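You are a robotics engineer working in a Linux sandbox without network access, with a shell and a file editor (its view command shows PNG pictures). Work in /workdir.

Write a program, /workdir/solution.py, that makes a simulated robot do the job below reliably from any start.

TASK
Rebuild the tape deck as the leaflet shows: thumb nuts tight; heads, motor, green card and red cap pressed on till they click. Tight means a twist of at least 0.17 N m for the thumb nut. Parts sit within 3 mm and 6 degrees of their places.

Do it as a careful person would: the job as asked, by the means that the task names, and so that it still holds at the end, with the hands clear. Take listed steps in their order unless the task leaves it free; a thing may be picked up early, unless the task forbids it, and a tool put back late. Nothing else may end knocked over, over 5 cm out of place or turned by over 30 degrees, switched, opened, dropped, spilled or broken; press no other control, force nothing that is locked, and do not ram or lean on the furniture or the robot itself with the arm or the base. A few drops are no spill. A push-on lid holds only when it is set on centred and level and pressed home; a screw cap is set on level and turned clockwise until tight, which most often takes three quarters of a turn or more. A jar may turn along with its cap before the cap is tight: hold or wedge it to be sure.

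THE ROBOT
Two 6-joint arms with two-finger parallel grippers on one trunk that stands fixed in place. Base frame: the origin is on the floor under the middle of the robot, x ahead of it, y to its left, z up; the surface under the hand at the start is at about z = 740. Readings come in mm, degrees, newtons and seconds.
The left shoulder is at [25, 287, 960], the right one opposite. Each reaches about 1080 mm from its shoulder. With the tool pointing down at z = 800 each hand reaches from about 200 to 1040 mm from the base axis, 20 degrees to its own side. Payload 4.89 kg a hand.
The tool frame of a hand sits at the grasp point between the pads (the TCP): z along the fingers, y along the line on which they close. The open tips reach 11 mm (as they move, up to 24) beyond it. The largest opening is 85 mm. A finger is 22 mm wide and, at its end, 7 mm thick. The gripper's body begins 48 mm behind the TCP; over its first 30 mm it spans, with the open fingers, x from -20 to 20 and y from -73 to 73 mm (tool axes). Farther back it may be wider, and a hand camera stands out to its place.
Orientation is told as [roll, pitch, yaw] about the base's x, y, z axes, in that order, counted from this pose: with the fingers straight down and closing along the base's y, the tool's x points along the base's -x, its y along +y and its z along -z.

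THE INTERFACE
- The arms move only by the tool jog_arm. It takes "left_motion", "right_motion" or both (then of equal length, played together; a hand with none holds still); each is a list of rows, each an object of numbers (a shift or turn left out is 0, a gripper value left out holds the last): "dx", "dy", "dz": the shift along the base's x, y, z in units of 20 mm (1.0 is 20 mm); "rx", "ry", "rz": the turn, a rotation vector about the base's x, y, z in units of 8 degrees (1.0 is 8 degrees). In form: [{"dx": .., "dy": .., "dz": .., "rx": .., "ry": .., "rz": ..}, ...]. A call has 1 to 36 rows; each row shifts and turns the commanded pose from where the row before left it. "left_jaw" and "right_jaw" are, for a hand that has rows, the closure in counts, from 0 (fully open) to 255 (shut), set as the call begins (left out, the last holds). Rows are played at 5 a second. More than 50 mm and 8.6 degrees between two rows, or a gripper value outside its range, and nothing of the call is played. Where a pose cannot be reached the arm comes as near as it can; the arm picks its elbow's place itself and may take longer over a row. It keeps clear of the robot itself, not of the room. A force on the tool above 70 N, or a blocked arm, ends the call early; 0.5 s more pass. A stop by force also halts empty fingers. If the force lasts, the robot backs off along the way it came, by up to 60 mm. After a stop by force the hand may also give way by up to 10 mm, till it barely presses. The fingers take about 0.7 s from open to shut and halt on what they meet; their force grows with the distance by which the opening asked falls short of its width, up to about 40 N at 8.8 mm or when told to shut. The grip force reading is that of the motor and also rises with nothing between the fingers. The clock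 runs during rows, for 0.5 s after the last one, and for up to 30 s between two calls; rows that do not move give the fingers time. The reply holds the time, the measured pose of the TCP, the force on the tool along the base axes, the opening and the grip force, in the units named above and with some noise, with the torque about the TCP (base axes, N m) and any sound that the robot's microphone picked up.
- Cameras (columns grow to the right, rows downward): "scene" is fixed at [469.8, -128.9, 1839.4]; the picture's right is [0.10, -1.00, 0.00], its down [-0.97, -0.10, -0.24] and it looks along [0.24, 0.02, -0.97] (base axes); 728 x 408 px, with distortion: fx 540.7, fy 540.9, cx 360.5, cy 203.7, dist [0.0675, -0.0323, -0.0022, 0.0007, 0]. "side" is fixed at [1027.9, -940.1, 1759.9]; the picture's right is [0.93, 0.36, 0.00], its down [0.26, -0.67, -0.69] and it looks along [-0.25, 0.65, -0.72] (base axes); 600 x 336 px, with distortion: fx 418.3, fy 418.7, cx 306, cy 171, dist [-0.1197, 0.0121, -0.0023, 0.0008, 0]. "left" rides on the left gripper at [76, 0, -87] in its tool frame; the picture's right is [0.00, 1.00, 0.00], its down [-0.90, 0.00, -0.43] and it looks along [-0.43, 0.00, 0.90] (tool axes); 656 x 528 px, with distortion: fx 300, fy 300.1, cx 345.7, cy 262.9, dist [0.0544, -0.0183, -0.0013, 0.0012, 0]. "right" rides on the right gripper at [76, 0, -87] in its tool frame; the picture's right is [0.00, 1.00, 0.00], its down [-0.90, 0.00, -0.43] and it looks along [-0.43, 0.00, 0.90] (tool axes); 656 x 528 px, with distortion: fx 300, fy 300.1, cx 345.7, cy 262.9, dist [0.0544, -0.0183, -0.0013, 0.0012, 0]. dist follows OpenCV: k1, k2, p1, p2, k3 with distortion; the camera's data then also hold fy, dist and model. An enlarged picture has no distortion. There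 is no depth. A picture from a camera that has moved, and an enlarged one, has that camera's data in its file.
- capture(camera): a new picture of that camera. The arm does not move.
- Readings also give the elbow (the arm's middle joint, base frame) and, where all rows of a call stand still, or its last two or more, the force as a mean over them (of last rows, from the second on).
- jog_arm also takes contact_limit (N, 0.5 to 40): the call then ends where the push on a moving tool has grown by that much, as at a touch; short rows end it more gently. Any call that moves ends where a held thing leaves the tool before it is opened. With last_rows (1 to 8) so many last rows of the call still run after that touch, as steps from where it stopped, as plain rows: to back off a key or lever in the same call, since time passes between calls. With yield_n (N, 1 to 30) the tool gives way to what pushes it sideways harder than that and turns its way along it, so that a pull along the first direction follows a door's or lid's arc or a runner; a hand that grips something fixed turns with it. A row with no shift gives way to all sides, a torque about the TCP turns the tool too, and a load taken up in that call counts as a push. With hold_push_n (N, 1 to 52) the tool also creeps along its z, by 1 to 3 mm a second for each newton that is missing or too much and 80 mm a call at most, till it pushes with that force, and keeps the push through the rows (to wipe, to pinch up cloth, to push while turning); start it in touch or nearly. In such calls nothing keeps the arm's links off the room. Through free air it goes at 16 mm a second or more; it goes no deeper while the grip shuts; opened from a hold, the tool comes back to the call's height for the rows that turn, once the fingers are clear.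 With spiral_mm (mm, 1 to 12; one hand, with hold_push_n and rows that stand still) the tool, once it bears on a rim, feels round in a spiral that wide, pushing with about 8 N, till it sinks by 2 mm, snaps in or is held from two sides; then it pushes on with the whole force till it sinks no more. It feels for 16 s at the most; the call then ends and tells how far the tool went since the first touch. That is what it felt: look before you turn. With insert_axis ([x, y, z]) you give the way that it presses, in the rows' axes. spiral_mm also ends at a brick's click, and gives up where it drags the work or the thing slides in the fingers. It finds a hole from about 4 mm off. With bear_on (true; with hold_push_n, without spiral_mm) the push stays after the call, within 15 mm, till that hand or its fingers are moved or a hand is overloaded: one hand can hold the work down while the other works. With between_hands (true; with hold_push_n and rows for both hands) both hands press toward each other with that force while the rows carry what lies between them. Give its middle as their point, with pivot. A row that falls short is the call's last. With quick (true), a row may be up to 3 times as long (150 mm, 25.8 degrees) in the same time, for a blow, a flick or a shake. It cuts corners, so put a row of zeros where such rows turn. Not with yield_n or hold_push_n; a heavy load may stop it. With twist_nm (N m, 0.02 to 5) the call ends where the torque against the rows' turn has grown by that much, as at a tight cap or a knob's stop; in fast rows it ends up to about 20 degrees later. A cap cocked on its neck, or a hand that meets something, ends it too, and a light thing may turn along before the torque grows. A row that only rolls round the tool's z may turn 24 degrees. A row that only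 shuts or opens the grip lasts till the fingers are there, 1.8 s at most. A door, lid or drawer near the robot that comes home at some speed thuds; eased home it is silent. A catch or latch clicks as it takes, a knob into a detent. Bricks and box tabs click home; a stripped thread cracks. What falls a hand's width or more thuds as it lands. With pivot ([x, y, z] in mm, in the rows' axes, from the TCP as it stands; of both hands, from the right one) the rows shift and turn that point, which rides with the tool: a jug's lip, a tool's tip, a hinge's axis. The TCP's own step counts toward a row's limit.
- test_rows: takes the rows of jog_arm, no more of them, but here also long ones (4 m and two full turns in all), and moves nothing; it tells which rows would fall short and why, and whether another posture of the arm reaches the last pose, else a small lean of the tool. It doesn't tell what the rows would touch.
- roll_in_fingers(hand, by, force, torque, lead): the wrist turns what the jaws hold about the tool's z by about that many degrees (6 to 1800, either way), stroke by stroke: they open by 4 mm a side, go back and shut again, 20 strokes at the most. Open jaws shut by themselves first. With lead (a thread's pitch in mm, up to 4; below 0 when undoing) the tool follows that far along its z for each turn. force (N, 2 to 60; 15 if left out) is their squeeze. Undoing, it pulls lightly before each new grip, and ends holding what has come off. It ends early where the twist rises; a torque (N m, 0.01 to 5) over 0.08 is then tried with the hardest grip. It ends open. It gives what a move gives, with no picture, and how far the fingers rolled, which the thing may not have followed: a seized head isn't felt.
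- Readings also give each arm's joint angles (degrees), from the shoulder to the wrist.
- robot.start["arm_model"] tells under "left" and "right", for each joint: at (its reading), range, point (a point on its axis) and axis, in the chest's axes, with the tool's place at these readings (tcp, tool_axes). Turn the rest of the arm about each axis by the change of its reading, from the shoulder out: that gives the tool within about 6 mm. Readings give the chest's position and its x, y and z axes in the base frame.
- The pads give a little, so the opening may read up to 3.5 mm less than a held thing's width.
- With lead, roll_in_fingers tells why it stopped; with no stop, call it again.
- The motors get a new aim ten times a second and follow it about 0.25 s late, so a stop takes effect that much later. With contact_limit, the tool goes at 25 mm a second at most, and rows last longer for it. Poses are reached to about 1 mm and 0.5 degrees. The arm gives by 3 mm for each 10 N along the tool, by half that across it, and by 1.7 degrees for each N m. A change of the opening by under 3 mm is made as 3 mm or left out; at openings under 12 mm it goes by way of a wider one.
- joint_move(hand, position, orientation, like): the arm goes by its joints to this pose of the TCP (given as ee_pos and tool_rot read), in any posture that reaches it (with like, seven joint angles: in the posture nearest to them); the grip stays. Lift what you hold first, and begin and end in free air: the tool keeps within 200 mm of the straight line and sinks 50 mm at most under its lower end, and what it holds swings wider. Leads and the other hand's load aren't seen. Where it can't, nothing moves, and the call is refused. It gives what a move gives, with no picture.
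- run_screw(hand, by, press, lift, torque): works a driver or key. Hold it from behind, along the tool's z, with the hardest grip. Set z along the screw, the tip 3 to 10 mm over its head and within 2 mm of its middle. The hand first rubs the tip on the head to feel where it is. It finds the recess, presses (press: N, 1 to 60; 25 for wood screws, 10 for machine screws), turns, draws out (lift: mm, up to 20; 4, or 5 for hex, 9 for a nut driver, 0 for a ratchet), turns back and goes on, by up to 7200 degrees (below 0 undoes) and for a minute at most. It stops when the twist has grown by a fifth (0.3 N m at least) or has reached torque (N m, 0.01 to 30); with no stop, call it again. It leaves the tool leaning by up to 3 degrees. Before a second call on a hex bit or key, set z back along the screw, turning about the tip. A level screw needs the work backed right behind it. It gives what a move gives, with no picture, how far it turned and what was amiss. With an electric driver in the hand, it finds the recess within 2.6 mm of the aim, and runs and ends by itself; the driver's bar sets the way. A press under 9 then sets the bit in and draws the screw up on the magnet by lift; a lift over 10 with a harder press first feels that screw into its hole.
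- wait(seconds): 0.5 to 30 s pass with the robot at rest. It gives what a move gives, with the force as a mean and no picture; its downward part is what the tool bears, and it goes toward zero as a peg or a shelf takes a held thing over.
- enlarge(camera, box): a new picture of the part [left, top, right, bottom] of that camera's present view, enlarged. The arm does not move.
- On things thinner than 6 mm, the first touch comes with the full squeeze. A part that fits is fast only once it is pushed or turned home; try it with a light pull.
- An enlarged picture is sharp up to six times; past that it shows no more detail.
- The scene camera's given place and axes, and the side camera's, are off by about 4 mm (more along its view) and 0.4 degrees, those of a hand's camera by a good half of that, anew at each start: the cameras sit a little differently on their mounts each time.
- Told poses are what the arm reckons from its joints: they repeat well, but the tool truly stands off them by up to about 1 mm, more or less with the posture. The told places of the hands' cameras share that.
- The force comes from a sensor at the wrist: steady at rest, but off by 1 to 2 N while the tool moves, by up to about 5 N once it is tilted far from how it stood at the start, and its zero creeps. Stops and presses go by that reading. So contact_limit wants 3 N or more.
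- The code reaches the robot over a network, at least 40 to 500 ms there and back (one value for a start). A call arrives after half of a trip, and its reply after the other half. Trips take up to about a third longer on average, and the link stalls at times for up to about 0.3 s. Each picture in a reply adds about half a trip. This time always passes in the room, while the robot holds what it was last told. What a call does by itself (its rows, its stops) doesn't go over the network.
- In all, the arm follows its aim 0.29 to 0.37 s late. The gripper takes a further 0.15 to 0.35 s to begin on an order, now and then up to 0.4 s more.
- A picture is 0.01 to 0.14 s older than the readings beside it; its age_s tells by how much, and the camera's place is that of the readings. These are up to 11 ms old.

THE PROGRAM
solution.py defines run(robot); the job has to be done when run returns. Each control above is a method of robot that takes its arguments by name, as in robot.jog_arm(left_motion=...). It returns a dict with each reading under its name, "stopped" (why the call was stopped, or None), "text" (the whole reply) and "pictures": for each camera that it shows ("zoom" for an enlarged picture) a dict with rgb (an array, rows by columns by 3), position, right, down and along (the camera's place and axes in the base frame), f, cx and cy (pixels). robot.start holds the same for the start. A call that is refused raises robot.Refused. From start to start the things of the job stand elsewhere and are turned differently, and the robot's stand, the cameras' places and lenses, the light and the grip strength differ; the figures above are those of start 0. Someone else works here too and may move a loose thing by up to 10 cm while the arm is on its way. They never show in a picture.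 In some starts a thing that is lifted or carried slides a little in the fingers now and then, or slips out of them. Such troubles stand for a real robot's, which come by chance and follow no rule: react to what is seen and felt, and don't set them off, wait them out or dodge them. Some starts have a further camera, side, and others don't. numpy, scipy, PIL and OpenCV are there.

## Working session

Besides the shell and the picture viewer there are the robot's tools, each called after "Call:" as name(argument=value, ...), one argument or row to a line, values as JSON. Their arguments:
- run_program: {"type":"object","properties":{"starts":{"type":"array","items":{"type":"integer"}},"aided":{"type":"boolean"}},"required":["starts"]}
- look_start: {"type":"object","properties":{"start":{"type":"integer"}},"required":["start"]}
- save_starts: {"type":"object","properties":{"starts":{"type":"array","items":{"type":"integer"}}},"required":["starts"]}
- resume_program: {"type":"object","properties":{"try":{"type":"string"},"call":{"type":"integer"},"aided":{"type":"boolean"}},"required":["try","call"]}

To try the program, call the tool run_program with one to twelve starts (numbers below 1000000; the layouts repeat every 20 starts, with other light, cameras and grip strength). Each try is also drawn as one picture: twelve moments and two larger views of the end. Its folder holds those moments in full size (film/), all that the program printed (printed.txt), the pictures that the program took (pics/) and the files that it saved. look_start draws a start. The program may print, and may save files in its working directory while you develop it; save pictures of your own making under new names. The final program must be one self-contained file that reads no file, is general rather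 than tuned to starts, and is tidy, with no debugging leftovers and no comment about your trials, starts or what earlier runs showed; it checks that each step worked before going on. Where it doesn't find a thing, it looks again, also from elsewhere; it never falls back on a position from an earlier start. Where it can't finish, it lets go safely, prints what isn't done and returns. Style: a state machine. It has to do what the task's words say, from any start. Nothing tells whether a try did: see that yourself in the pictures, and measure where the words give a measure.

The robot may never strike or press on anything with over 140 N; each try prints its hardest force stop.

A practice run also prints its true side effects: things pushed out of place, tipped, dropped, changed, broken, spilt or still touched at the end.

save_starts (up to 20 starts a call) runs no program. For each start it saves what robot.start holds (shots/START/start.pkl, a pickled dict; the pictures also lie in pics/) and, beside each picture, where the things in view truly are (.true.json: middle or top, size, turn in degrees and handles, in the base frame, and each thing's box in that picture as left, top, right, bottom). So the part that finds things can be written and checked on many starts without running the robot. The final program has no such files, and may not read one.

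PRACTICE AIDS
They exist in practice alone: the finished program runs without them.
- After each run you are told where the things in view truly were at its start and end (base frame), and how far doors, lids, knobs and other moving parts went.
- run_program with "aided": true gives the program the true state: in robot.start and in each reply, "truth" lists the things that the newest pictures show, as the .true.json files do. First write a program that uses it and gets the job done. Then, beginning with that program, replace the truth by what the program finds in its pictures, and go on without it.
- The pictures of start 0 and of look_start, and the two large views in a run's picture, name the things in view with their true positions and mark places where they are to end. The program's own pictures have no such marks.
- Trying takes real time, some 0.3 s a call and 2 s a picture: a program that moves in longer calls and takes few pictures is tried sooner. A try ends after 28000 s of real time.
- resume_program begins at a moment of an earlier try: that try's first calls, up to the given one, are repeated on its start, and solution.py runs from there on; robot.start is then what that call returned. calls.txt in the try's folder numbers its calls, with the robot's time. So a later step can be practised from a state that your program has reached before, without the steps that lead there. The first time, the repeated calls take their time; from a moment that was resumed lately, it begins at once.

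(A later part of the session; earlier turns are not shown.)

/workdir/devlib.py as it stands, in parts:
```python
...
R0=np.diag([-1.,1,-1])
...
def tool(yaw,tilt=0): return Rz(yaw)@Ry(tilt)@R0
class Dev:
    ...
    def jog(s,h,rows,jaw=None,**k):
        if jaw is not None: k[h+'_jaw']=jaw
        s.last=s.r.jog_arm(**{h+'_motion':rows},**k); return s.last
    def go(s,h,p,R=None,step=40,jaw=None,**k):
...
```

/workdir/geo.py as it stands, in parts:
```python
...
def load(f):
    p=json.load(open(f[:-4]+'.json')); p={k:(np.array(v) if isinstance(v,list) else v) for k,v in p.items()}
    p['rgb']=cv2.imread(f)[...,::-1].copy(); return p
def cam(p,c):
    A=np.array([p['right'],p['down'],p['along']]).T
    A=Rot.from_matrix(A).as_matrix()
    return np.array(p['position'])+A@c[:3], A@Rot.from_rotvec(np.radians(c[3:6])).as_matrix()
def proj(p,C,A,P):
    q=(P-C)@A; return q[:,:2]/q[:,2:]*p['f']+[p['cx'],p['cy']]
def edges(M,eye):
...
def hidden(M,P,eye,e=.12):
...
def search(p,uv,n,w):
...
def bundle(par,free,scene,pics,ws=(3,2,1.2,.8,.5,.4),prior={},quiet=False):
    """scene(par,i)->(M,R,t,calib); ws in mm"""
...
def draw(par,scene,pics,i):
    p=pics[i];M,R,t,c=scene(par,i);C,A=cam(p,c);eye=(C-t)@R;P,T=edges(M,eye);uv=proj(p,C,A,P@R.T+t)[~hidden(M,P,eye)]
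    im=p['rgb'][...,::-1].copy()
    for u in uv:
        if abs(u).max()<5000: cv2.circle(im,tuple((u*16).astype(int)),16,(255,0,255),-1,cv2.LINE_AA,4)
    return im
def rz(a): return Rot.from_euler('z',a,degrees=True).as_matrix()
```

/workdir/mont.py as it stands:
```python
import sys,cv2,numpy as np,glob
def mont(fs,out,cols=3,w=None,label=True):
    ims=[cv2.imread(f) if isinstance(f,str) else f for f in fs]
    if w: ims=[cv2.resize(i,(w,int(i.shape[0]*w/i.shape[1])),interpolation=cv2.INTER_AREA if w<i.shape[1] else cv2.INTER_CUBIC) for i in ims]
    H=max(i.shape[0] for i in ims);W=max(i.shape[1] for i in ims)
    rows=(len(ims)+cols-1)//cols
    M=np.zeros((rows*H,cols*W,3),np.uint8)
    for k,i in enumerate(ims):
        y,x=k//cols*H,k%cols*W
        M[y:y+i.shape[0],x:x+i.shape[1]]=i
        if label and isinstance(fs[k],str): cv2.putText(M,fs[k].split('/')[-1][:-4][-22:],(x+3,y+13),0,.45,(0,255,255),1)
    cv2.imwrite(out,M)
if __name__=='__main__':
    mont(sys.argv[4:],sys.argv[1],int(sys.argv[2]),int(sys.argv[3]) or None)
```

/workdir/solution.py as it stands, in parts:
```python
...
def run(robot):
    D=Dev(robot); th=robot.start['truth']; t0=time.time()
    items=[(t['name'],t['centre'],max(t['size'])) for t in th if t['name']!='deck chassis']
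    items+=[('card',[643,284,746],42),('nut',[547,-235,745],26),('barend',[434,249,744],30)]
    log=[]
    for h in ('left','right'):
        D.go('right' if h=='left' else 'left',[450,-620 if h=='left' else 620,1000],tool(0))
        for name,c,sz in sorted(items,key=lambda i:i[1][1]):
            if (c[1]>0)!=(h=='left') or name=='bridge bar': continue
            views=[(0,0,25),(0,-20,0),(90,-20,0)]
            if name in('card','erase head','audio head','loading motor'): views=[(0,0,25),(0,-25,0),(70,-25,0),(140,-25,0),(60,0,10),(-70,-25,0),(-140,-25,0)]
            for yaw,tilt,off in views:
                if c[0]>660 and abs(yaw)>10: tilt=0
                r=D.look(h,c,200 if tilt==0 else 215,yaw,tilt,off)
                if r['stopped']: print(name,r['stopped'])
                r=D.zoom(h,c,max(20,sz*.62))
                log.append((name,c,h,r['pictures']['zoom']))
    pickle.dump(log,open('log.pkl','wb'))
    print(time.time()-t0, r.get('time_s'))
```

View /workdir/tmp/a.png

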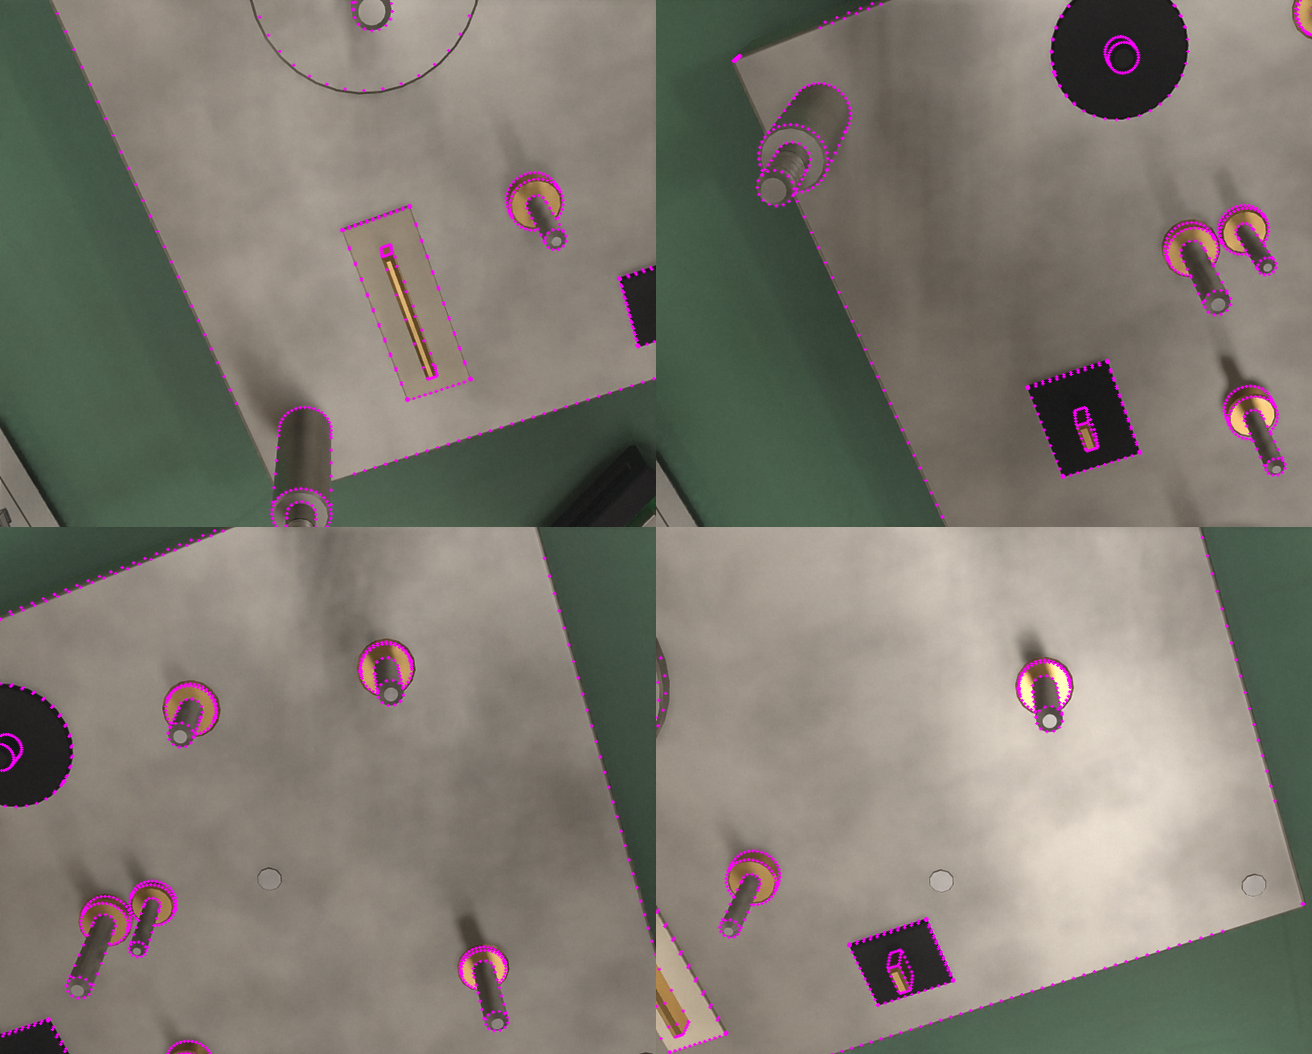

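```bash
cd /workdir; cat > fitp.py <<'E'
from geo import *
from mont import mont
L=pickle.load(open('runs/005_start19/log.pkl','rb'))
CL=np.array([-.16,2.08,-.03,.05,-.23,.09])
def hub(q): return [('c',0,0,q['r'],0,q['h'],'bts',72),('c',0,0,q['r2'],q['h'],q['h2']),('o',0,0,q['r3'],q['h2'])]
def plain(q): return [('c',0,0,q['r'],0,q['h'],'bts',72),('o',0,0,q['r3'],q['h'])]
def cap(q): return [('c',0,0,q['r'],0,q['h'],'bts',72)]
def pinch(q): return plain(q)+[('o',0,0,q['r2'],q['h'])]
def head(q): return [('b',-q['w'],q['w'],-q['d'],q['d'],0,q['h'],20),('r',-q['w'],q['w'],-q['d'],q['d'],q['g'],q['g']),('r',-q['ww'],q['ww'],-q['d']-.2,-q['d']-.2,q['w0'],q['w1']),('r',-q['sw'],q['sw'],-q['sd'],q['sd'],0,0)]
def motor(q): return [('c',0,0,q['r'],0,q['h'],'bts',72),('c',0,0,q['r2'],q['h1'],q['h2']),('o',0,0,q['r3'],0),('o',0,0,q['r'],q['g'],72)]
def card(q): return [('b',-q['w'],q['w'],-q['d'],q['d'],0,q['h'],20),('b',-q['bw'],q['bw'],q['b0'],q['b1'],q['h'],q['bh'],20),('b',-q['sw'],q['sw'],q['s0'],q['b0'],q['sz0'],q['sz1'])]+[('b',s*q['cx']-q['cw'],s*q['cx']+q['cw'],q['c0y'],q['b0'],q['cz0'],q['cz1'],5) for s in(-1,1)]
Rx=lambda a:Rot.from_euler('x',a,degrees=True).as_matrix();Ry=lambda a:Rot.from_euler('y',a,degrees=True).as_matrix()
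S={'guide roller':(plain,dict(r=6.5,h=21,r3=2.3)),'small gear':(hub,dict(r=12.5,h=6,r2=6.5,h2=16,r3=2.8)),'roller cap':(cap,dict(r=6.5,h=10.5)),
'large cam gear':(hub,dict(r=25.5,h=6,r2=8,h2=17,r3=2.8)),'reel table':(hub,dict(r=23.5,h=6,r2=8,h2=21,r3=2.8)),'dull drum half':(hub,dict(r=31,h=15,r2=12,h2=24,r3=3.3)),
'nut':(plain,dict(r=12,h=11,r3=3.3)),'idler gear':(hub,dict(r=18.5,h=6,r2=7,h2=16,r3=2.8)),'shiny drum half':(hub,dict(r=31,h=14,r2=19,h2=23,r3=3.3)),'pinch roller':(pinch,dict(r=8.5,h=22,r3=2.8,r2=5)),
'erase head':(head,dict(w=7,d=8,h=25,g=10,ww=4.5,w0=13,w1=22,sw=3.8,sd=1.8)),'audio head':(head,dict(w=11,d=8,h=25,g=9,ww=7,w0=12,w1=22,sw=3.8,sd=1.8)),
'loading motor':(motor,dict(r=12,h=27,r2=4,h1=29,h2=33,r3=3.3,g=9)),'card':(card,dict(w=20,d=6,h=8,bw=19,b0=-.8,b1=.8,bh=29,sw=9.5,s0=-5,sz0=12,sz1=26,cx=14.5,cw=2.2,c0y=-2.5,cz0=15,cz1=23))}
groups={}
for name,c,h,p in L: groups.setdefault((name,tuple(c),h),[]).append(p)
G=[(k,v) for k,v in groups.items() if k[0] in S]
def pose(name,q,j):
    t=np.array([q[f'x{j}'],q[f'y{j}'],740+q[f'z{j}']])
    if name=='erase head': R=rz(q[f'a{j}'])@Ry(90);return R,t+[0,0,q['w']]-R@[0,0,12.5]
    if name=='audio head': R=rz(q[f'a{j}'])@Rx(-90);return R,t+[0,0,q['d']]-R@[0,0,12.5]
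    if name=='loading motor': R=rz(q[f'a{j}'])@Rx(-90);return R,t+[0,0,12]-R@[0,0,16.5]
    if name=='card': R=rz(q[f'a{j}'])@Rx(-90+q['tl']);return R,t+[0,0,6]-R@[0,0,14]
    return np.eye(3),t
def run(gs,calib,freecal,ws,freed,init={}):
    par={f'c{i}':calib[i] for i in range(6)};pics=[];own=[];prior={f'c{i}':(2.5 if i<3 else .25) for i in range(6)};free=[f'c{i}' for i in range(6)] if freecal else []
    for j,((name,c,h),ps) in enumerate(gs):
        par.update({f'x{j}':c[0],f'y{j}':c[1],f'z{j}':0,f'a{j}':dict([('erase head',1),('audio head',-10),('loading motor',61+90),('card',125)]).get(name,0)});prior[f'z{j}']=.05
        free+=[f'x{j}',f'y{j}',f'z{j}',f'a{j}']
        par.update({f'{j}.{k}':v for k,v in S[name][1].items()});par[f'{j}.tl']=0
        if freed: free+=[f'{j}.{k}' for k in S[name][1]]+[f'{j}.tl']
        pics+=ps;own+=[j]*len(ps)
    par.update(init)
    def scene(q,i):
        j=own[i];name=gs[j][0][0];qq=dict(q);qq.update({k.split('.')[1]:v for k,v in q.items() if k.startswith(f'{j}.')})
        return (S[name][0](qq),*pose(name,qq,j),np.array([q[f'c{i}'] for i in range(6)]))
    return bundle(par,free,scene,pics,ws,prior,True),scene,pics
if __name__=='__main__':
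    gs=[g for g in G if g[0][2]=='right' and g[0][0] in('guide roller','idler gear','shiny drum half','reel table','pinch roller','nut')]
    par,_,_=run(gs,np.zeros(6),True,(5,4,3,2,1.5,1),False)
    par,_,_=run(gs,np.zeros(6),True,(1,.8,.6),True,par)
    CR=np.array([par[f'c{i}'] for i in range(6)]);print(CR.round(2));pickle.dump(CR,open('tmp/cr.pkl','wb'))
    ims=[]
    for g in G:
        cal=CL if g[0][2]=='left' else CR
        init={}
        if g[0][0] in('erase head','audio head','loading motor','card'):
            best=None
            for a in range(0,360,15):
              for dx,dy in ([(0,0)] if g[0][0]!='card' else [(0,0),(-3,3),(3,3),(3,-3),(-3,-3)]):
                par,sc,pics=run([g],cal,False,(),False,{'a0':a,'x0':g[0][1][0]+dx,'y0':g[0][1][1]+dy});s=0
                for i,p in enumerate(pics):
                    M,R,t,c=sc(par,i);C,A=cam(p,c);eye=(C-t)@R;P,T=edges(M,eye);k=~hidden(M,P,eye);uv=proj(p,C,A,P[k]@R.T+t);d=proj(p,C,A,(P[k]+T[k])@R.T+t)-uv;d/=np.linalg.norm(d,axis=1)[:,None]+1e-9
                    s+=np.minimum(search(p,uv,np.c_[-d[:,1],d[:,0]],14)[1],1).mean()
                if best is None or s>best[0]:best=(s,{k:par[k] for k in('a0','x0','y0')})
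            init=best[1]
        par,sc,pics=run([g],cal,False,(3,2,1.5),False,init)
        par,sc,pics=run([g],cal,False,(1.5,1.2,1,.8,.6,.5),True,par)
        print(g[0],{k.replace('0.',''):round(float(v),2) for k,v in par.items() if k[0]!='c'})
        ims+=[draw(par,sc,pics,i) for i in ((1,) if len(pics)<4 else (0,2,5))]
    mont(ims,'tmp/a.png',6,320)
E
time python3 fitp.py
```

```text
[ 0.54  0.97 -2.8   0.02 -0.03 -0.08]
('guide roller', (473.0, 108.0, 750.0), 'left') {'x0': 471.91, 'y0': 108.06, 'z0': -0.32, 'a0': 0.0, 'r': 6.51, 'h': 20.33, 'r3': 2.33, 'tl': 0.0}
('small gear', (487.0, 218.0, 748.0), 'left') {'x0': 486.48, 'y0': 217.91, 'z0': -0.3, 'a0': 0.0, 'r': 12.74, 'h': 4.97, 'r2': 6.41, 'h2': 15.84, 'r3': 2.83, 'tl': 0.0}
('card', (643, 284, 746), 'left') {'x0': 644.56, 'y0': 284.28, 'z0': -0.68, 'a0': 33.51, 'w': 19.7, 'd': 5.9, 'h': 8.15, 'bw': 19.03, 'b0': -0.34, 'b1': -0.34, 'bh': 29.33, 'sw': 9.82, 's0': -3.58, 'sz0': 13.46, 'sz1': 26.41, 'cx': 14.51, 'cw': 2.47, 'c0y': -1.6, 'cz0': 16.0, 'cz1': 24.91, 'tl': -4.19}
('erase head', (473.0, 300.0, 747.0), 'left') {'x0': 471.82, 'y0': 299.93, 'z0': -0.12, 'a0': 0.17, 'w': 6.74, 'd': 7.76, 'h': 24.4, 'g': 9.38, 'ww': 4.32, 'w0': 13.43, 'w1': 21.9, 'sw': 4.58, 'sd': 1.73, 'tl': 0.0}
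('roller cap', (362.0, 303.0, 745.0), 'left') {'x0': 360.6, 'y0': 303.03, 'z0': -0.15, 'a0': 0.0, 'r': 6.41, 'h': 9.96, 'tl': 0.0}
('large cam gear', (482.0, 425.0, 749.0), 'left') {'x0': 480.83, 'y0': 425.09, 'z0': -0.15, 'a0': 0.0, 'r': 25.75, 'h': 5.05, 'r2': 8.06, 'h2': 17.03, 'r3': 2.8, 'tl': 0.0}
('reel table', (590.0, 458.0, 751.0), 'left') {'x0': 588.73, 'y0': 457.39, 'z0': -0.09, 'a0': 0.0, 'r': 24.87, 'h': 4.93, 'r2': 8.35, 'h2': 20.97, 'r3': 2.83, 'tl': 0.0}
('dull drum half', (694.0, 509.0, 752.0), 'left') {'x0': 693.34, 'y0': 508.83, 'z0': -0.36, 'a0': 0.0, 'r': 30.52, 'h': 13.78, 'r2': 11.51, 'h2': 23.83, 'r3': 3.3, 'tl': 0.0}
('guide roller', (538.0, -366.0, 750.0), 'right') {'x0': 537.6, 'y0': -364.84, 'z0': -0.12, 'a0': 0.0, 'r': 6.54, 'h': 20.81, 'r3': 2.34, 'tl': 0.0}
('loading motor', (495.0, -267.0, 752.0), 'right') {'x0': 494.77, 'y0': -265.87, 'z0': 0.25, 'a0': 330.13, 'r': 12.26, 'h': 25.6, 'r2': 4.51, 'h1': 29.18, 'h2': 32.55, 'r3': 3.21, 'g': 8.78, 'tl': 0.0}
('nut', (547, -235, 745), 'right') {'x0': 546.71, 'y0': -235.59, 'z0': 0.14, 'a0': 0.0, 'r': 12.5, 'h': 13.85, 'r3': 3.36, 'tl': 0.0}
('idler gear', (821.0, -203.0, 748.0), 'right') {'x0': 820.02, 'y0': -201.57, 'z0': -0.12, 'a0': 0.0, 'r': 18.82, 'h': 4.88, 'r2': 7.06, 'h2': 15.85, 'r3': 2.83, 'tl': 0.0}
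('audio head', (443.0, -171.0, 748.0), 'right') {'x0': 442.08, 'y0': -169.8, 'z0': -0.21, 'a0': 170.04, 'w': 10.92, 'd': 7.93, 'h': 24.72, 'g': 9.32, 'ww': 6.33, 'w0': 11.26, 'w1': 21.61, 'sw': 3.77, 'sd': 2.63, 'tl': 0.0}
('shiny drum half', (604.0, -166.0, 751.0), 'right') {'x0': 603.2, 'y0': -164.61, 'z0': -0.01, 'a0': 0.0, 'r': 30.66, 'h': 14.18, 'r2': 19.0, 'h2': 23.11, 'r3': 3.32, 'tl': 0.0}
('reel table', (476.0, -91.0, 751.0), 'right') {'x0': 475.68, 'y0': -90.01, 'z0': 0.04, 'a0': 0.0, 'r': 23.81, 'h': 5.06, 'r2': 8.46, 'h2': 21.15, 'r3': 2.82, 'tl': 0.0}
('pinch roller', (386.0, -82.0, 751.0), 'right') {'x0': 385.46, 'y0': -80.58, 'z0': -0.07, 'a0': 0.0, 'r': 8.5, 'h': 21.79, 'r3': 2.92, 'r2': 5.0, 'tl': 0.0}
real	0m10.762s
user	0m12.409s
sys	0m0.372s
```

View /workdir/tmp/a.png

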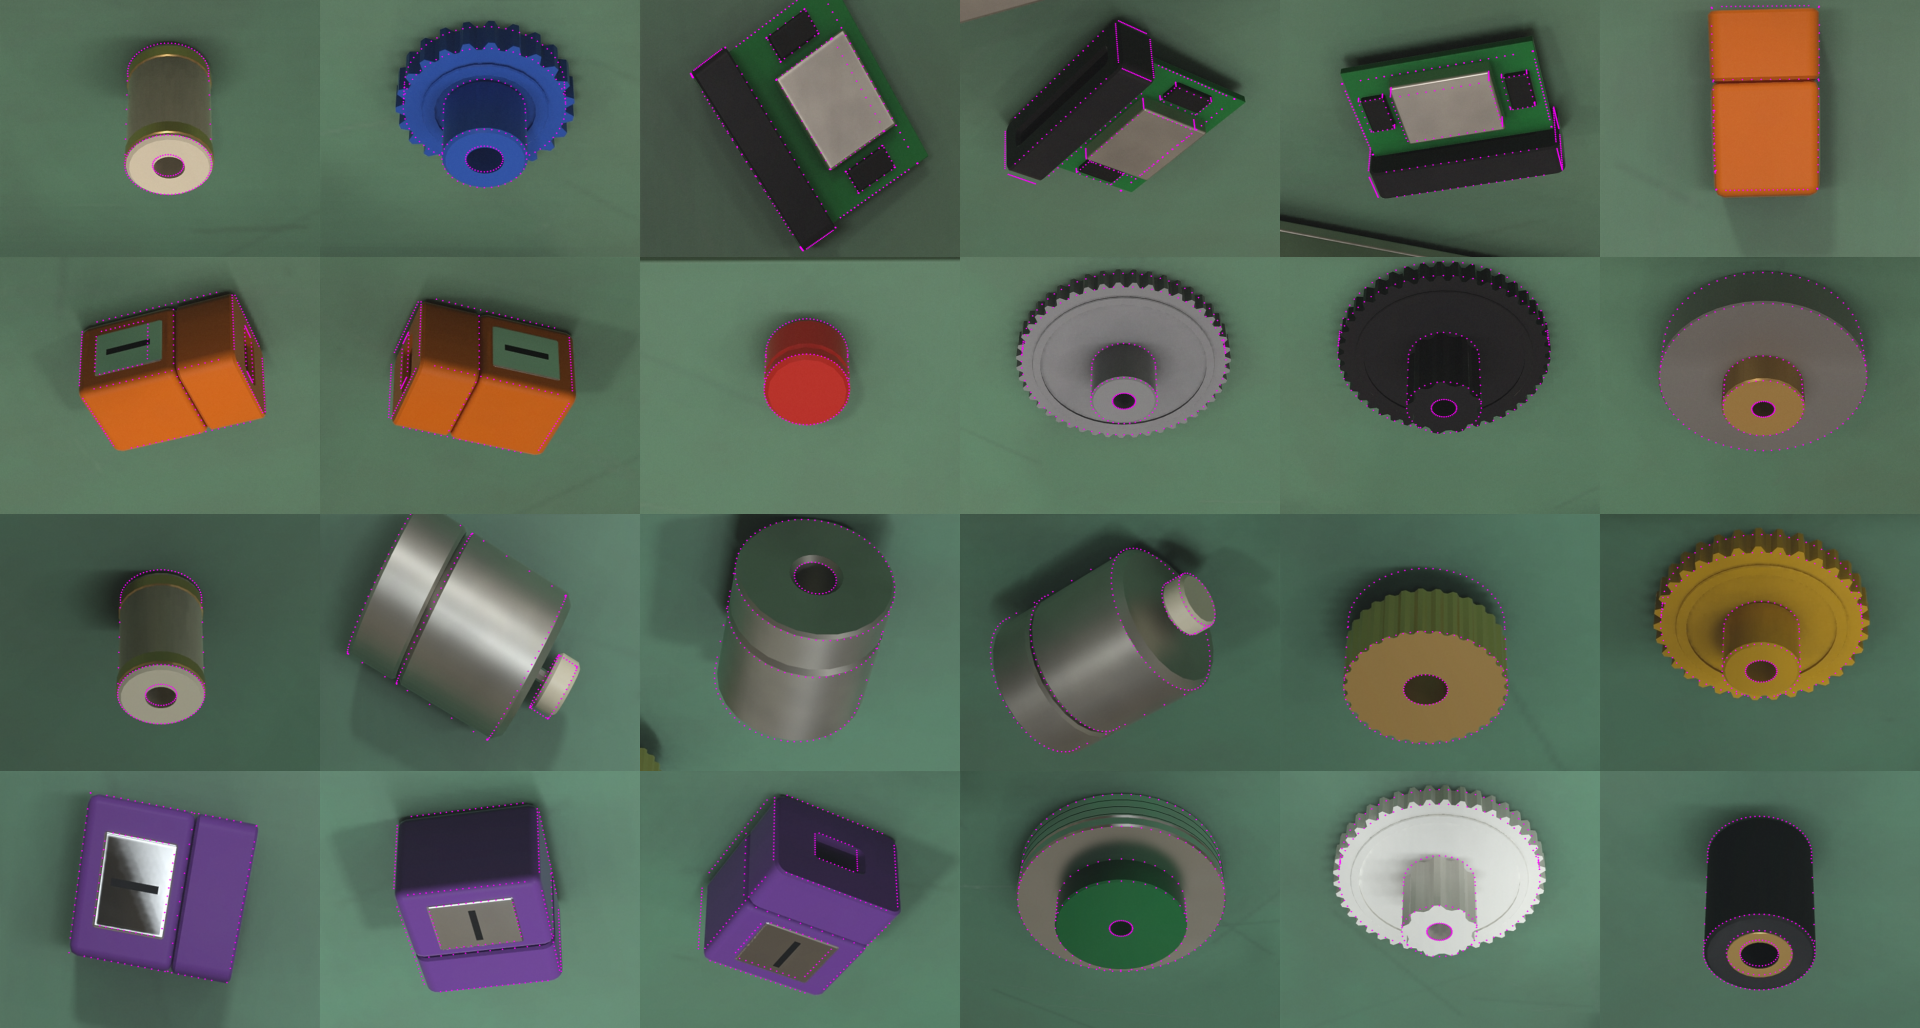

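```bash
cd /workdir
python3 - <<'E'
import pickle,numpy as np
from devlib import *
np.set_printoptions(precision=3,suppress=True,linewidth=150)
for s in range(20):
    d=pickle.load(open(f'shots/{s}/start.pkl','rb'))
    o=[]
    for h in('left','right'):
        p=d['pictures'][h];R=Rot.from_euler('xyz',d[h+'_tool_rot'],degrees=True).as_matrix()@R0
        o+=[((p['position']-d[h+'_ee_pos'])@R).round(1),p['along']@R,p['f'],p['cx'],p['cy'],p['rgb'].shape[:2]]
    print(s,*o,p['dist'][:2],d['arm_model']['left']['point'][0])
E
cat > solution.py <<'E'
import sys; sys.path.insert(0,'/workdir')
from devlib import *
def run(robot):
    D=Dev(robot);h='left'
    D.go('right',[450,-620,1000])
    D.go(h,[760,380,900],tool(0))
    for jaw in (0,40,80,120,160,200,230,255):
        D.go(h,[780,380,780],tool(0),jaw=jaw); r=D.jog(h,[{}]*3)
        r2=D.go(h,[780,380,745],step=2,contact_limit=4)
        r3=robot.wait(seconds=.5);D.last=r3
        print(jaw,r['left_opening'],r['left_grip_force'],r2['left_ee_pos'],r2['stopped'],r3['left_ee_pos'],r3['left_wrist_force'],r3['left_opening'])
        if jaw==0: print(r2['text'])
        D.go(h,[780,380,790])
        if jaw in(0,120,200,255): robot.capture(camera=h)
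    for i in range(4):
        r=D.go(h,[760,380,900],tool(0)); print(r['left_ee_pos'],r['left_tool_rot'])
    for i in range(3):
        r=D.jog(h,[{}]); print(r['left_ee_pos'],r['left_tool_rot'])
    for i in range(4):
        r=D.jog(h,[{'dx':.015,'rz':.025}]); print(r['left_ee_pos'],r['left_tool_rot'])
    D.go(h,[500,150,950],tool(0),jaw=200)
    D.go('right',[500,-120,900],tool(90,0)); D.go('right',[500,-120,950],tool(90,-45)); robot.capture(camera='right')
    D.go(h,[500,150,950],tool(90),jaw=200); robot.capture(camera='right')
    D.go(h,[500,150,950],tool(90),jaw=0); robot.capture(camera='right')
E
```

```text
0 [ 75.9   0.2 -86.8] [-0.429  0.001  0.903] 300.0 345.7 262.9 (528, 656) [ 75.3   1.3 -86.3] [-0.431 -0.001  0.903] 300.0 345.7 262.9 (528, 656) [ 0.054 -0.018] [60.0, 420.0, 0.0]
1 [ 75.8   0.2 -87. ] [-0.43  -0.001  0.903] 300.0 345.7 262.9 (528, 656) [ 75.5   0.9 -85.9] [-0.43  -0.001  0.903] 300.0 345.7 262.9 (528, 656) [ 0.054 -0.018] [60.0, 420.0, 0.0]
2 [ 75.7  -0.4 -87. ] [-0.43  -0.     0.903] 300.0 345.7 262.9 (528, 656) [ 77.    0.3 -86.5] [-0.431 -0.     0.902] 300.0 345.7 262.9 (528, 656) [ 0.054 -0.018] [60.0, 420.0, 0.0]
3 [ 75.9  -0.1 -86.9] [-0.432  0.     0.902] 300.0 345.7 262.9 (528, 656) [ 76.5   0.9 -86.2] [-0.431  0.001  0.902] 300.0 345.7 262.9 (528, 656) [ 0.054 -0.018] [60.0, 420.0, 0.0]
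4 [ 75.5  -0.1 -86.7] [-0.43  -0.001  0.903] 300.0 345.7 262.9 (528, 656) [ 76.2  -1.2 -86.2] [-0.43   0.     0.903] 300.0 345.7 262.9 (528, 656) [ 0.054 -0.018] [60.0, 420.0, 0.0]
5 [ 75.5   0.  -86.6] [-0.43  -0.001  0.903] 300.0 345.7 262.9 (528, 656) [ 75.9  -1.1 -86.2] [-0.43  -0.002  0.903] 300.0 345.7 262.9 (528, 656) [ 0.054 -0.018] [60.0, 420.0, 0.0]
6 [ 75.5  -0.3 -86.9] [-0.431  0.001  0.902] 300.0 345.7 262.9 (528, 656) [ 76.4  -1.  -86.5] [-0.43   0.001  0.903] 300.0 345.7 262.9 (528, 656) [ 0.054 -0.018] [60.0, 420.0, 0.0]
7 [ 75.5   0.3 -86.8] [-0.429 -0.001  0.903] 300.0 345.7 262.9 (528, 656) [ 74.8  -0.4 -86.3] [-0.43  -0.     0.903] 300.0 345.7 262.9 (528, 656) [ 0.054 -0.018] [60.0, 420.0, 0.0]
8 [ 75.7   0.4 -86.7] [-0.432 -0.001  0.902] 300.0 345.7 262.9 (528, 656) [ 74.9  -0.1 -86.3] [-0.431  0.     0.902] 300.0 345.7 262.9 (528, 656) [ 0.054 -0.018] [60.0, 420.0, 0.0]
9 [ 76.    0.3 -86.7] [-0.43   0.001  0.903] 300.0 345.7 262.9 (528, 656) [ 75.    0.9 -86.3] [-0.43   0.001  0.903] 300.0 345.7 262.9 (528, 656) [ 0.054 -0.018] [60.0, 420.0, 0.0]
10 [ 75.8   0.4 -87. ] [-0.43  -0.     0.903] 300.0 345.7 262.9 (528, 656) [ 74.9   0.8 -86.6] [-0.43   0.001  0.903] 300.0 345.7 262.9 (528, 656) [ 0.054 -0.018] [60.0, 420.0, 0.0]
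11 [ 75.8   0.3 -87.1] [-0.43  -0.002  0.903] 300.0 345.7 262.9 (528, 656) [ 75.    1.2 -86.2] [-0.43  -0.001  0.903] 300.0 345.7 262.9 (528, 656) [ 0.054 -0.018] [60.0, 420.0, 0.0]
12 [ 76.1  -0.3 -86.8] [-0.43   0.     0.903] 300.0 345.7 262.9 (528, 656) [ 76.6   0.  -86.3] [-0.429  0.001  0.903] 300.0 345.7 262.9 (528, 656) [ 0.054 -0.018] [60.0, 420.0, 0.0]
13 [ 75.5  -0.2 -87.1] [-0.429  0.     0.903] 300.0 345.7 262.9 (528, 656) [ 76.2  -0.7 -86.4] [-0.43   0.     0.903] 300.0 345.7 262.9 (528, 656) [ 0.054 -0.018] [60.0, 420.0, 0.0]
14 [ 75.3   0.4 -86.8] [-0.43  -0.001  0.903] 300.0 345.7 262.9 (528, 656) [ 75.5  -0.7 -86.9] [-0.43  -0.001  0.903] 300.0 345.7 262.9 (528, 656) [ 0.054 -0.018] [60.0, 420.0, 0.0]
15 [ 75.5  -0.4 -86.9] [-0.431  0.001  0.902] 300.0 345.7 262.9 (528, 656) [ 75.9  -0.5 -86.4] [-0.431  0.     0.903] 300.0 345.7 262.9 (528, 656) [ 0.054 -0.018] [60.0, 420.0, 0.0]
16 [ 75.5   0.1 -86.8] [-0.431 -0.001  0.902] 300.0 345.7 262.9 (528, 656) [ 74.5  -0.  -86.3] [-0.43  -0.001  0.903] 300.0 345.7 262.9 (528, 656) [ 0.054 -0.018] [60.0, 420.0, 0.0]
17 [ 75.4   0.2 -86.8] [-0.43   0.     0.903] 300.0 345.7 262.9 (528, 656) [ 75.3  -0.9 -86.3] [-0.43   0.001  0.903] 300.0 345.7 262.9 (528, 656) [ 0.054 -0.018] [60.0, 420.0, 0.0]
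18 [ 76.2   0.1 -86.6] [-0.43   0.001  0.903] 300.0 345.7 262.9 (528, 656) [ 75.9   1.2 -86.3] [-0.429  0.001  0.903] 300.0 345.7 262.9 (528, 656) [ 0.054 -0.018] [60.0, 420.0, 0.0]
19 [ 76.   0. -87.] [-0.428  0.     0.904] 300.0 345.7 262.9 (528, 656) [ 75.8   1.4 -86.3] [-0.429  0.     0.903] 300.0 345.7 262.9 (528, 656) [ 0.054 -0.018] [60.0, 420.0, 0.0]
```

Call:
run_program(
  starts=[19],
)

```text
start 19: the program ran to its end; ended at 102 s after 65 calls; force stops 0; side effects: none; picture: runs/006_start19/film.png
truly, at the start (base frame, mm): deck chassis middle [627.0, 98.0, 779.0], turned -90.0 degrees; dull drum half middle [694.0, 509.0, 752.0], turned 174.0 degrees; shiny drum half middle [604.0, -166.0, 751.0], turned -3.0 degrees; large cam gear middle [482.0, 425.0, 749.0], turned 45.0 degrees; reel table middle [476.0, -91.0, 751.0], turned -141.0 degrees; reel table middle [590.0, 458.0, 751.0], turned -59.0 degrees; idler gear middle [821.0, -203.0, 748.0], turned -169.0 degrees; small gear middle [487.0, 218.0, 748.0], turned -170.0 degrees; guide roller middle [538.0, -366.0, 750.0], turned 66.0 degrees; guide roller middle [473.0, 108.0, 750.0], turned 18.0 degrees; pinch roller middle [386.0, -82.0, 751.0], turned -113.0 degrees; bridge bar middle [436.0, 129.0, 744.0], turned -89.0 degrees; roller cap middle [362.0, 303.0, 745.0], turned 25.0 degrees; loading motor middle [495.0, -267.0, 752.0], turned 61.0 degrees; erase head middle [473.0, 300.0, 747.0], turned 1.0 degrees; audio head middle [443.0, -171.0, 748.0], turned -10.0 degrees
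truly, at the end (base frame, mm): deck chassis middle [627.0, 98.0, 779.0], turned -90.0 degrees; dull drum half middle [694.0, 509.0, 752.0], turned 174.0 degrees; shiny drum half middle [604.0, -166.0, 751.0], turned -3.0 degrees; large cam gear middle [482.0, 425.0, 749.0], turned 45.0 degrees; reel table middle [476.0, -91.0, 751.0], turned -141.0 degrees; reel table middle [590.0, 458.0, 751.0], turned -59.0 degrees; idler gear middle [821.0, -203.0, 748.0], turned -169.0 degrees; small gear middle [487.0, 218.0, 748.0], turned -170.0 degrees; guide roller middle [538.0, -366.0, 750.0], turned 66.0 degrees; guide roller middle [473.0, 108.0, 750.0], turned 18.0 degrees; pinch roller middle [386.0, -82.0, 751.0], turned -113.0 degrees; bridge bar middle [436.0, 129.0, 744.0], turned -89.0 degrees; roller cap middle [362.0, 303.0, 745.0], turned 25.0 degrees; loading motor middle [495.0, -267.0, 752.0], turned 61.0 degrees; erase head middle [473.0, 300.0, 747.0], turned 1.0 degrees; audio head middle [443.0, -171.0, 748.0], turned -10.0 degrees
.7, 111.0, 90.0, -45.0]
right_elbow: [30.1, -379.9, 1382.1]
left joints allow a turn about the tool's z of: [160.0, -180.0]
chest position: [0.2, -0.1, 960.0]
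chest axes: [[1.0, 0.0, 0.0], [0.0, 1.0, 0.0], [0.0, 0.0, 1.0]]
stopped in row 18 (left hand): the force on the tool changed by as much as was asked; the commanded pose now lies on the row's line, as far along as the tool got
40 72.4 0.1 [780.6, 379.4, 754.8] stopped in row 15 (left hand): the force on the tool changed by as much as was asked; the commanded pose now lies on the row's line, as far along as the tool got [780.6, 379.4, 754.9] [-0.2, -0.4, 0.1] 72.4
80 58.5 0.1 [780.3, 380.2, 758.6] stopped in row 14 (left hand): the force on the tool changed by as much as was asked; the commanded pose now lies on the row's line, as far along as the tool got [780.4, 380.2, 758.7] [0.1, -0.7, 0.5] 58.5
120 45.2 0.0 [780.5, 379.5, 761.0] stopped in row 12 (left hand): the force on the tool changed by as much as was asked; the commanded pose now lies on the row's line, as far along as the tool got [780.5, 379.6, 761.0] [-0.5, -0.3, 0.5] 45.2
160 31.3 0.0 [780.5, 380.2, 762.6] stopped in row 12 (left hand): the force on the tool changed by as much as was asked; the commanded pose now lies on the row's line, as far along as the tool got [780.5, 380.2, 762.6] [-0.7, -0.5, 0.3] 31.3
200 18.4 0.0 [780.4, 379.6, 763.2] stopped in row 10 (left hand): the force on the tool changed by as much as was asked; the commanded pose now lies on the row's line, as far along as the tool got [780.4, 379.6, 763.2] [-0.1, -0.8, 0.0] 18.4
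230 8.8 0.1 [780.3, 380.4, 763.6] stopped in row 11 (left hand): the force on the tool changed by as much as was asked; the commanded pose now lies on the row's line, as far along as the tool got [780.3, 380.4, 763.6] [-0.1, -0.4, -0.2] 8.8
255 0.0 26.1 [780.2, 379.6, 763.2] stopped in row 11 (left hand): the force on the tool changed by as much as was asked; the commanded pose now lies on the row's line, as far along as the tool got [780.2, 379.6, 763.2] [-0.4, -0.8, 0.0] 0.0
[759.3, 380.3, 900.7] [-0.1, 0.2, 0.0]
[760.7, 380.4, 899.8] [-0.1, 0.2, 0.0]
[759.7, 379.4, 899.9] [0.0, -0.3, 0.0]
[759.6, 380.4, 900.2] [-0.1, 0.2, 0.0]
[759.7, 380.4, 900.1] [-0.1, 0.2, 0.0]
[759.7, 380.5, 900.2] [-0.1, 0.2, 0.0]
[759.7, 380.4, 900.1] [-0.1, 0.2, 0.0]
[760.5, 380.4, 900.1] [-0.1, 0.2, 0.0]
[760.4, 380.3, 900.2] [0.3, 0.3, 0.4]
[760.5, 380.4, 900.3] [0.2, 0.3, 0.3]
[761.4, 380.5, 900.3] [0.2, 0.3, 0.9]
```

```bash
cd /workdir; head -c 900 runs/006_start19/printed.txt; python3 mont.py tmp/a.png 4 490 $(ls runs/006_start19/pics/*.png | grep -v 000_)
cat > solution.py <<'E'
import sys; sys.path.insert(0,'/workdir')
from devlib import *
np.set_printoptions(precision=2,suppress=True,linewidth=150)
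def run(robot):
    D=Dev(robot)
    for h,s in(('left',1),('right',-1)):
        for x,y,yaw in ((600,300,0),(600,300,90),(600,300,-90),(600,300,150),(700,100,0),(450,100,0),(450,500,0),(850,500,0)):
            r=D.go(h,[x,s*y,950],tool(yaw))
            c=robot.capture(camera=h);p=c['pictures'][h];P,R=D.pose(h)
            A=np.array([p['right'],p['down'],p['along']]).T
            print(h,x,y,yaw,(p['position']-P)@R,p['position']-P-R@[76,0,-87],np.degrees(Rot.from_matrix(R.T@A).as_euler('xyz')))
        D.go(h,[450,s*600,1000])
    print(c.keys())
E
```

```text
0 85.3 0.1 [780.8, 380.3, 750.1] stopped in row 18 (left hand): the force on the tool changed by as much as was asked; the commanded pose now lies on the row's line, as far along as the tool got [780.8, 380.3, 750.2] [-0.1, -0.1, -0.2] 85.3
time_s: 13.1
left_ee_pos: [780.8, 380.3, 750.1]
left_tool_rot: [0.0, -0.1, 0.0]
left_wrist_force: [-0.1, 0.2, 0.3]
left_moment: [-0.06, 0.0, 0.03]
left_opening: 85.3
left_grip_force: 0.2
left_joint angles: [-7.5, 47.3, 0.0, 83.5, 130.9, 90.0, -7.6]
left_elbow: [371.2, 454.0, 1248.1]
right_ee_pos: [449.1, -619.9, 999.5]
right_tool_rot: [0.0, 0.0, 0.0]
right_wrist_force: [0.1, 0.2, -0.2]
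right_moment: [-0.01, 0.0, 0.01]
right_opening: 85.3
right_grip_force: 0.0
right_joint angles: [-45.0, -6.7, 0.0, 117.7, 111.0, 90.0, -45.0]
right_elbow: [30.1, -379.9, 1382.1]
left joints allow a turn about the tool's z of: [160.0, -180.0]
chest position: [0.2, -0.1, 9
```

View /workdir/tmp/a.png

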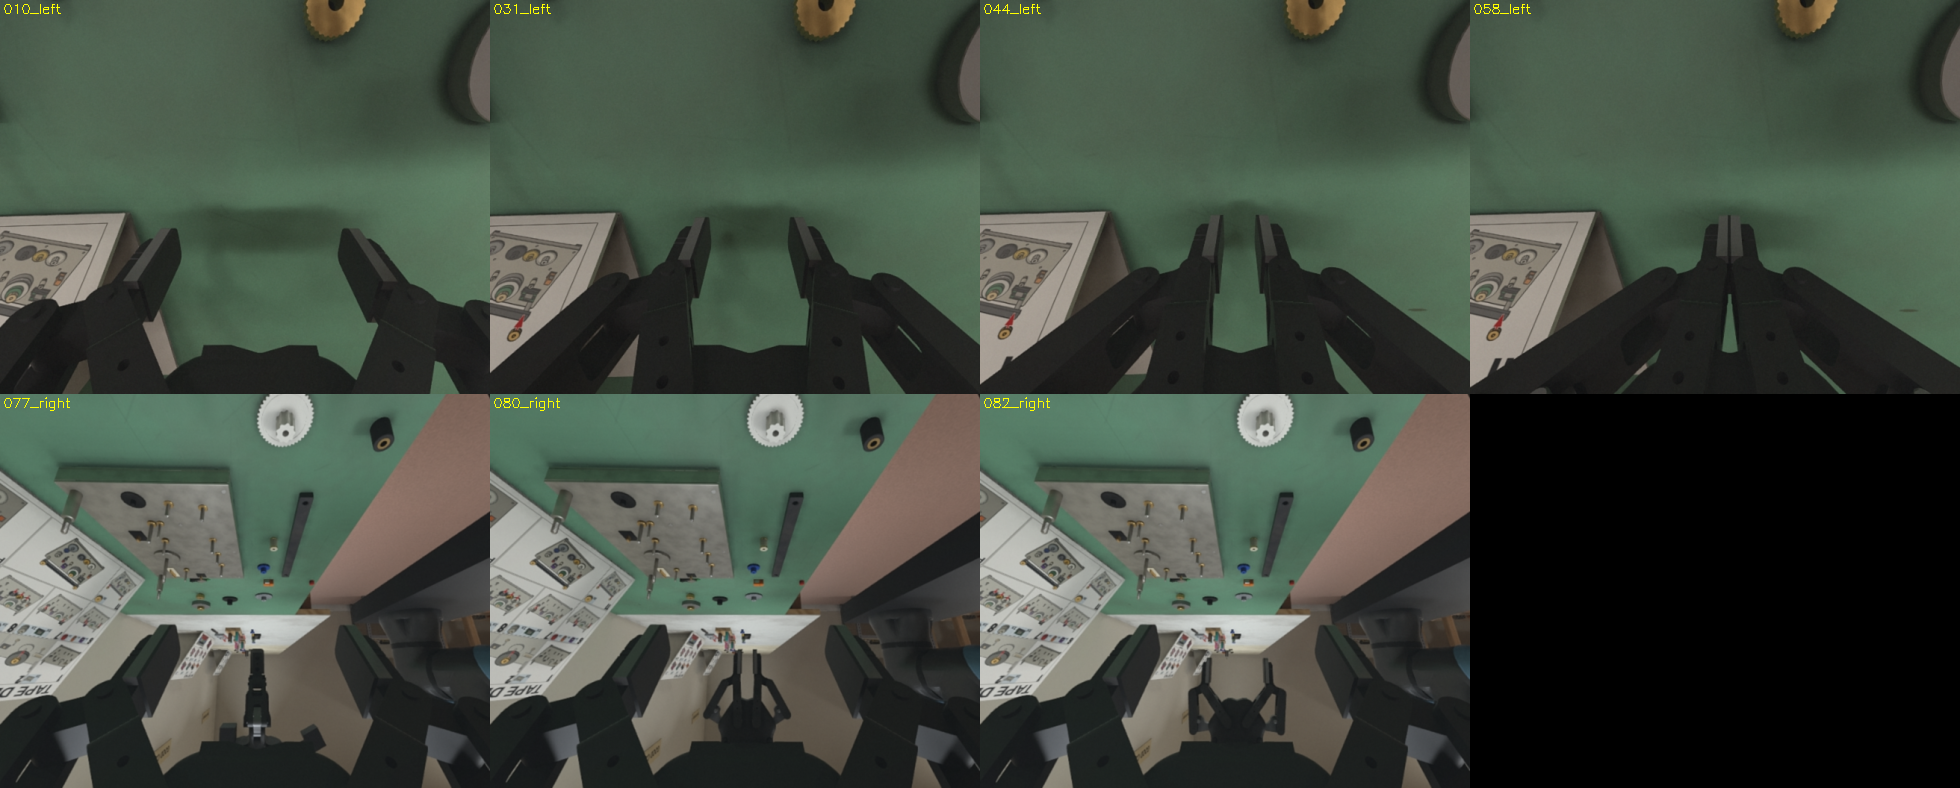

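Call:
run_program(
  starts=[19],
)

```text
start 19: the program ran to its end; ended at 60 s after 34 calls; force stops 0; side effects: none; picture: runs/007_start19/film.png
truly, at the start (base frame, mm): deck chassis middle [627.0, 98.0, 779.0], turned -90.0 degrees; dull drum half middle [694.0, 509.0, 752.0], turned 174.0 degrees; shiny drum half middle [604.0, -166.0, 751.0], turned -3.0 degrees; large cam gear middle [482.0, 425.0, 749.0], turned 45.0 degrees; reel table middle [476.0, -91.0, 751.0], turned -141.0 degrees; reel table middle [590.0, 458.0, 751.0], turned -59.0 degrees; idler gear middle [821.0, -203.0, 748.0], turned -169.0 degrees; small gear middle [487.0, 218.0, 748.0], turned -170.0 degrees; guide roller middle [538.0, -366.0, 750.0], turned 66.0 degrees; guide roller middle [473.0, 108.0, 750.0], turned 18.0 degrees; pinch roller middle [386.0, -82.0, 751.0], turned -113.0 degrees; bridge bar middle [436.0, 129.0, 744.0], turned -89.0 degrees; roller cap middle [362.0, 303.0, 745.0], turned 25.0 degrees; loading motor middle [495.0, -267.0, 752.0], turned 61.0 degrees; erase head middle [473.0, 300.0, 747.0], turned 1.0 degrees; audio head middle [443.0, -171.0, 748.0], turned -10.0 degrees
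truly, at the end (base frame, mm): deck chassis middle [627.0, 98.0, 779.0], turned -90.0 degrees; dull drum half middle [694.0, 509.0, 752.0], turned 174.0 degrees; shiny drum half middle [604.0, -166.0, 751.0], turned -3.0 degrees; large cam gear middle [482.0, 425.0, 749.0], turned 45.0 degrees; reel table middle [476.0, -91.0, 751.0], turned -141.0 degrees; reel table middle [590.0, 458.0, 751.0], turned -59.0 degrees; idler gear middle [821.0, -203.0, 748.0], turned -169.0 degrees; small gear middle [487.0, 218.0, 748.0], turned -170.0 degrees; guide roller middle [538.0, -366.0, 750.0], turned 66.0 degrees; guide roller middle [473.0, 108.0, 750.0], turned 18.0 degrees; pinch roller middle [386.0, -82.0, 751.0], turned -113.0 degrees; bridge bar middle [436.0, 129.0, 744.0], turned -89.0 degrees; roller cap middle [362.0, 303.0, 745.0], turned 25.0 degrees; loading motor middle [495.0, -267.0, 752.0], turned 61.0 degrees; erase head middle [473.0, 300.0, 747.0], turned 1.0 degrees; audio head middle [443.0, -171.0, 748.0], turned -10.0 degrees
left 600 300 0 [ 76.     0.6  -86.34] [-0.    0.6  -0.66] [-25.51  -0.04  89.96]
left 600 300 90 [ 75.6    0.38 -86.7 ] [-0.38  0.4  -0.3 ] [-25.46   0.08  89.95]
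left 600 300 -90 [ 75.54  -0.18 -87.  ] [-0.45  0.2  -0.  ] [-25.53  -0.02  89.91]
left 600 300 150 [ 75.31  -0.19 -86.73] [-0.5   0.51 -0.27] [-25.55   0.03  89.95]
left 700 100 0 [ 75.9    0.1  -86.84] [ 0.1   0.1  -0.16] [-25.42  -0.08  89.95]
left 450 100 0 [ 76.1    0.19 -87.2 ] [-0.1   0.18  0.2 ] [-25.32  -0.    89.95]
left 450 500 0 [ 75.85   0.25 -86.97] [ 0.15  0.25 -0.03] [-25.4    0.08  89.88]
left 850 500 0 [ 76.    0.1 -86.9] [ 0.   0.1 -0.1] [-25.51   0.01  89.87]
right 600 300 0 [ 75.8    1.25 -86.4 ] [ 0.2   1.25 -0.6 ] [-25.37  -0.1   89.94]
right 600 300 90 [ 74.6   -0.01 -86.4 ] [ 0.01  1.4  -0.6 ] [-25.51   0.06  89.89]
right 600 300 -90 [ 77.1   -0.25 -86.33] [-0.26  1.1  -0.66] [-25.55  -0.03  89.87]
right 600 300 150 [ 76.06  -1.35 -86.49] [-0.01  1.36 -0.5 ] [-25.56   0.03  89.88]
right 700 100 0 [ 75.89   1.15 -86.3 ] [ 0.1   1.15 -0.7 ] [-25.41   0.07  89.9 ]
right 450 100 0 [ 75.86   1.51 -86.86] [ 0.15  1.51 -0.13] [-25.29   0.02  89.91]
right 450 500 0 [ 75.6    1.01 -86.4 ] [ 0.4   1.02 -0.6 ] [-25.32  -0.13  89.92]
right 850 500 0 [ 75.7    1.21 -85.64] [ 0.3   1.21 -1.36] [-25.41   0.01  89.91]
dict_keys(['stopped', 'text', 'taken', 'pictures'])
```

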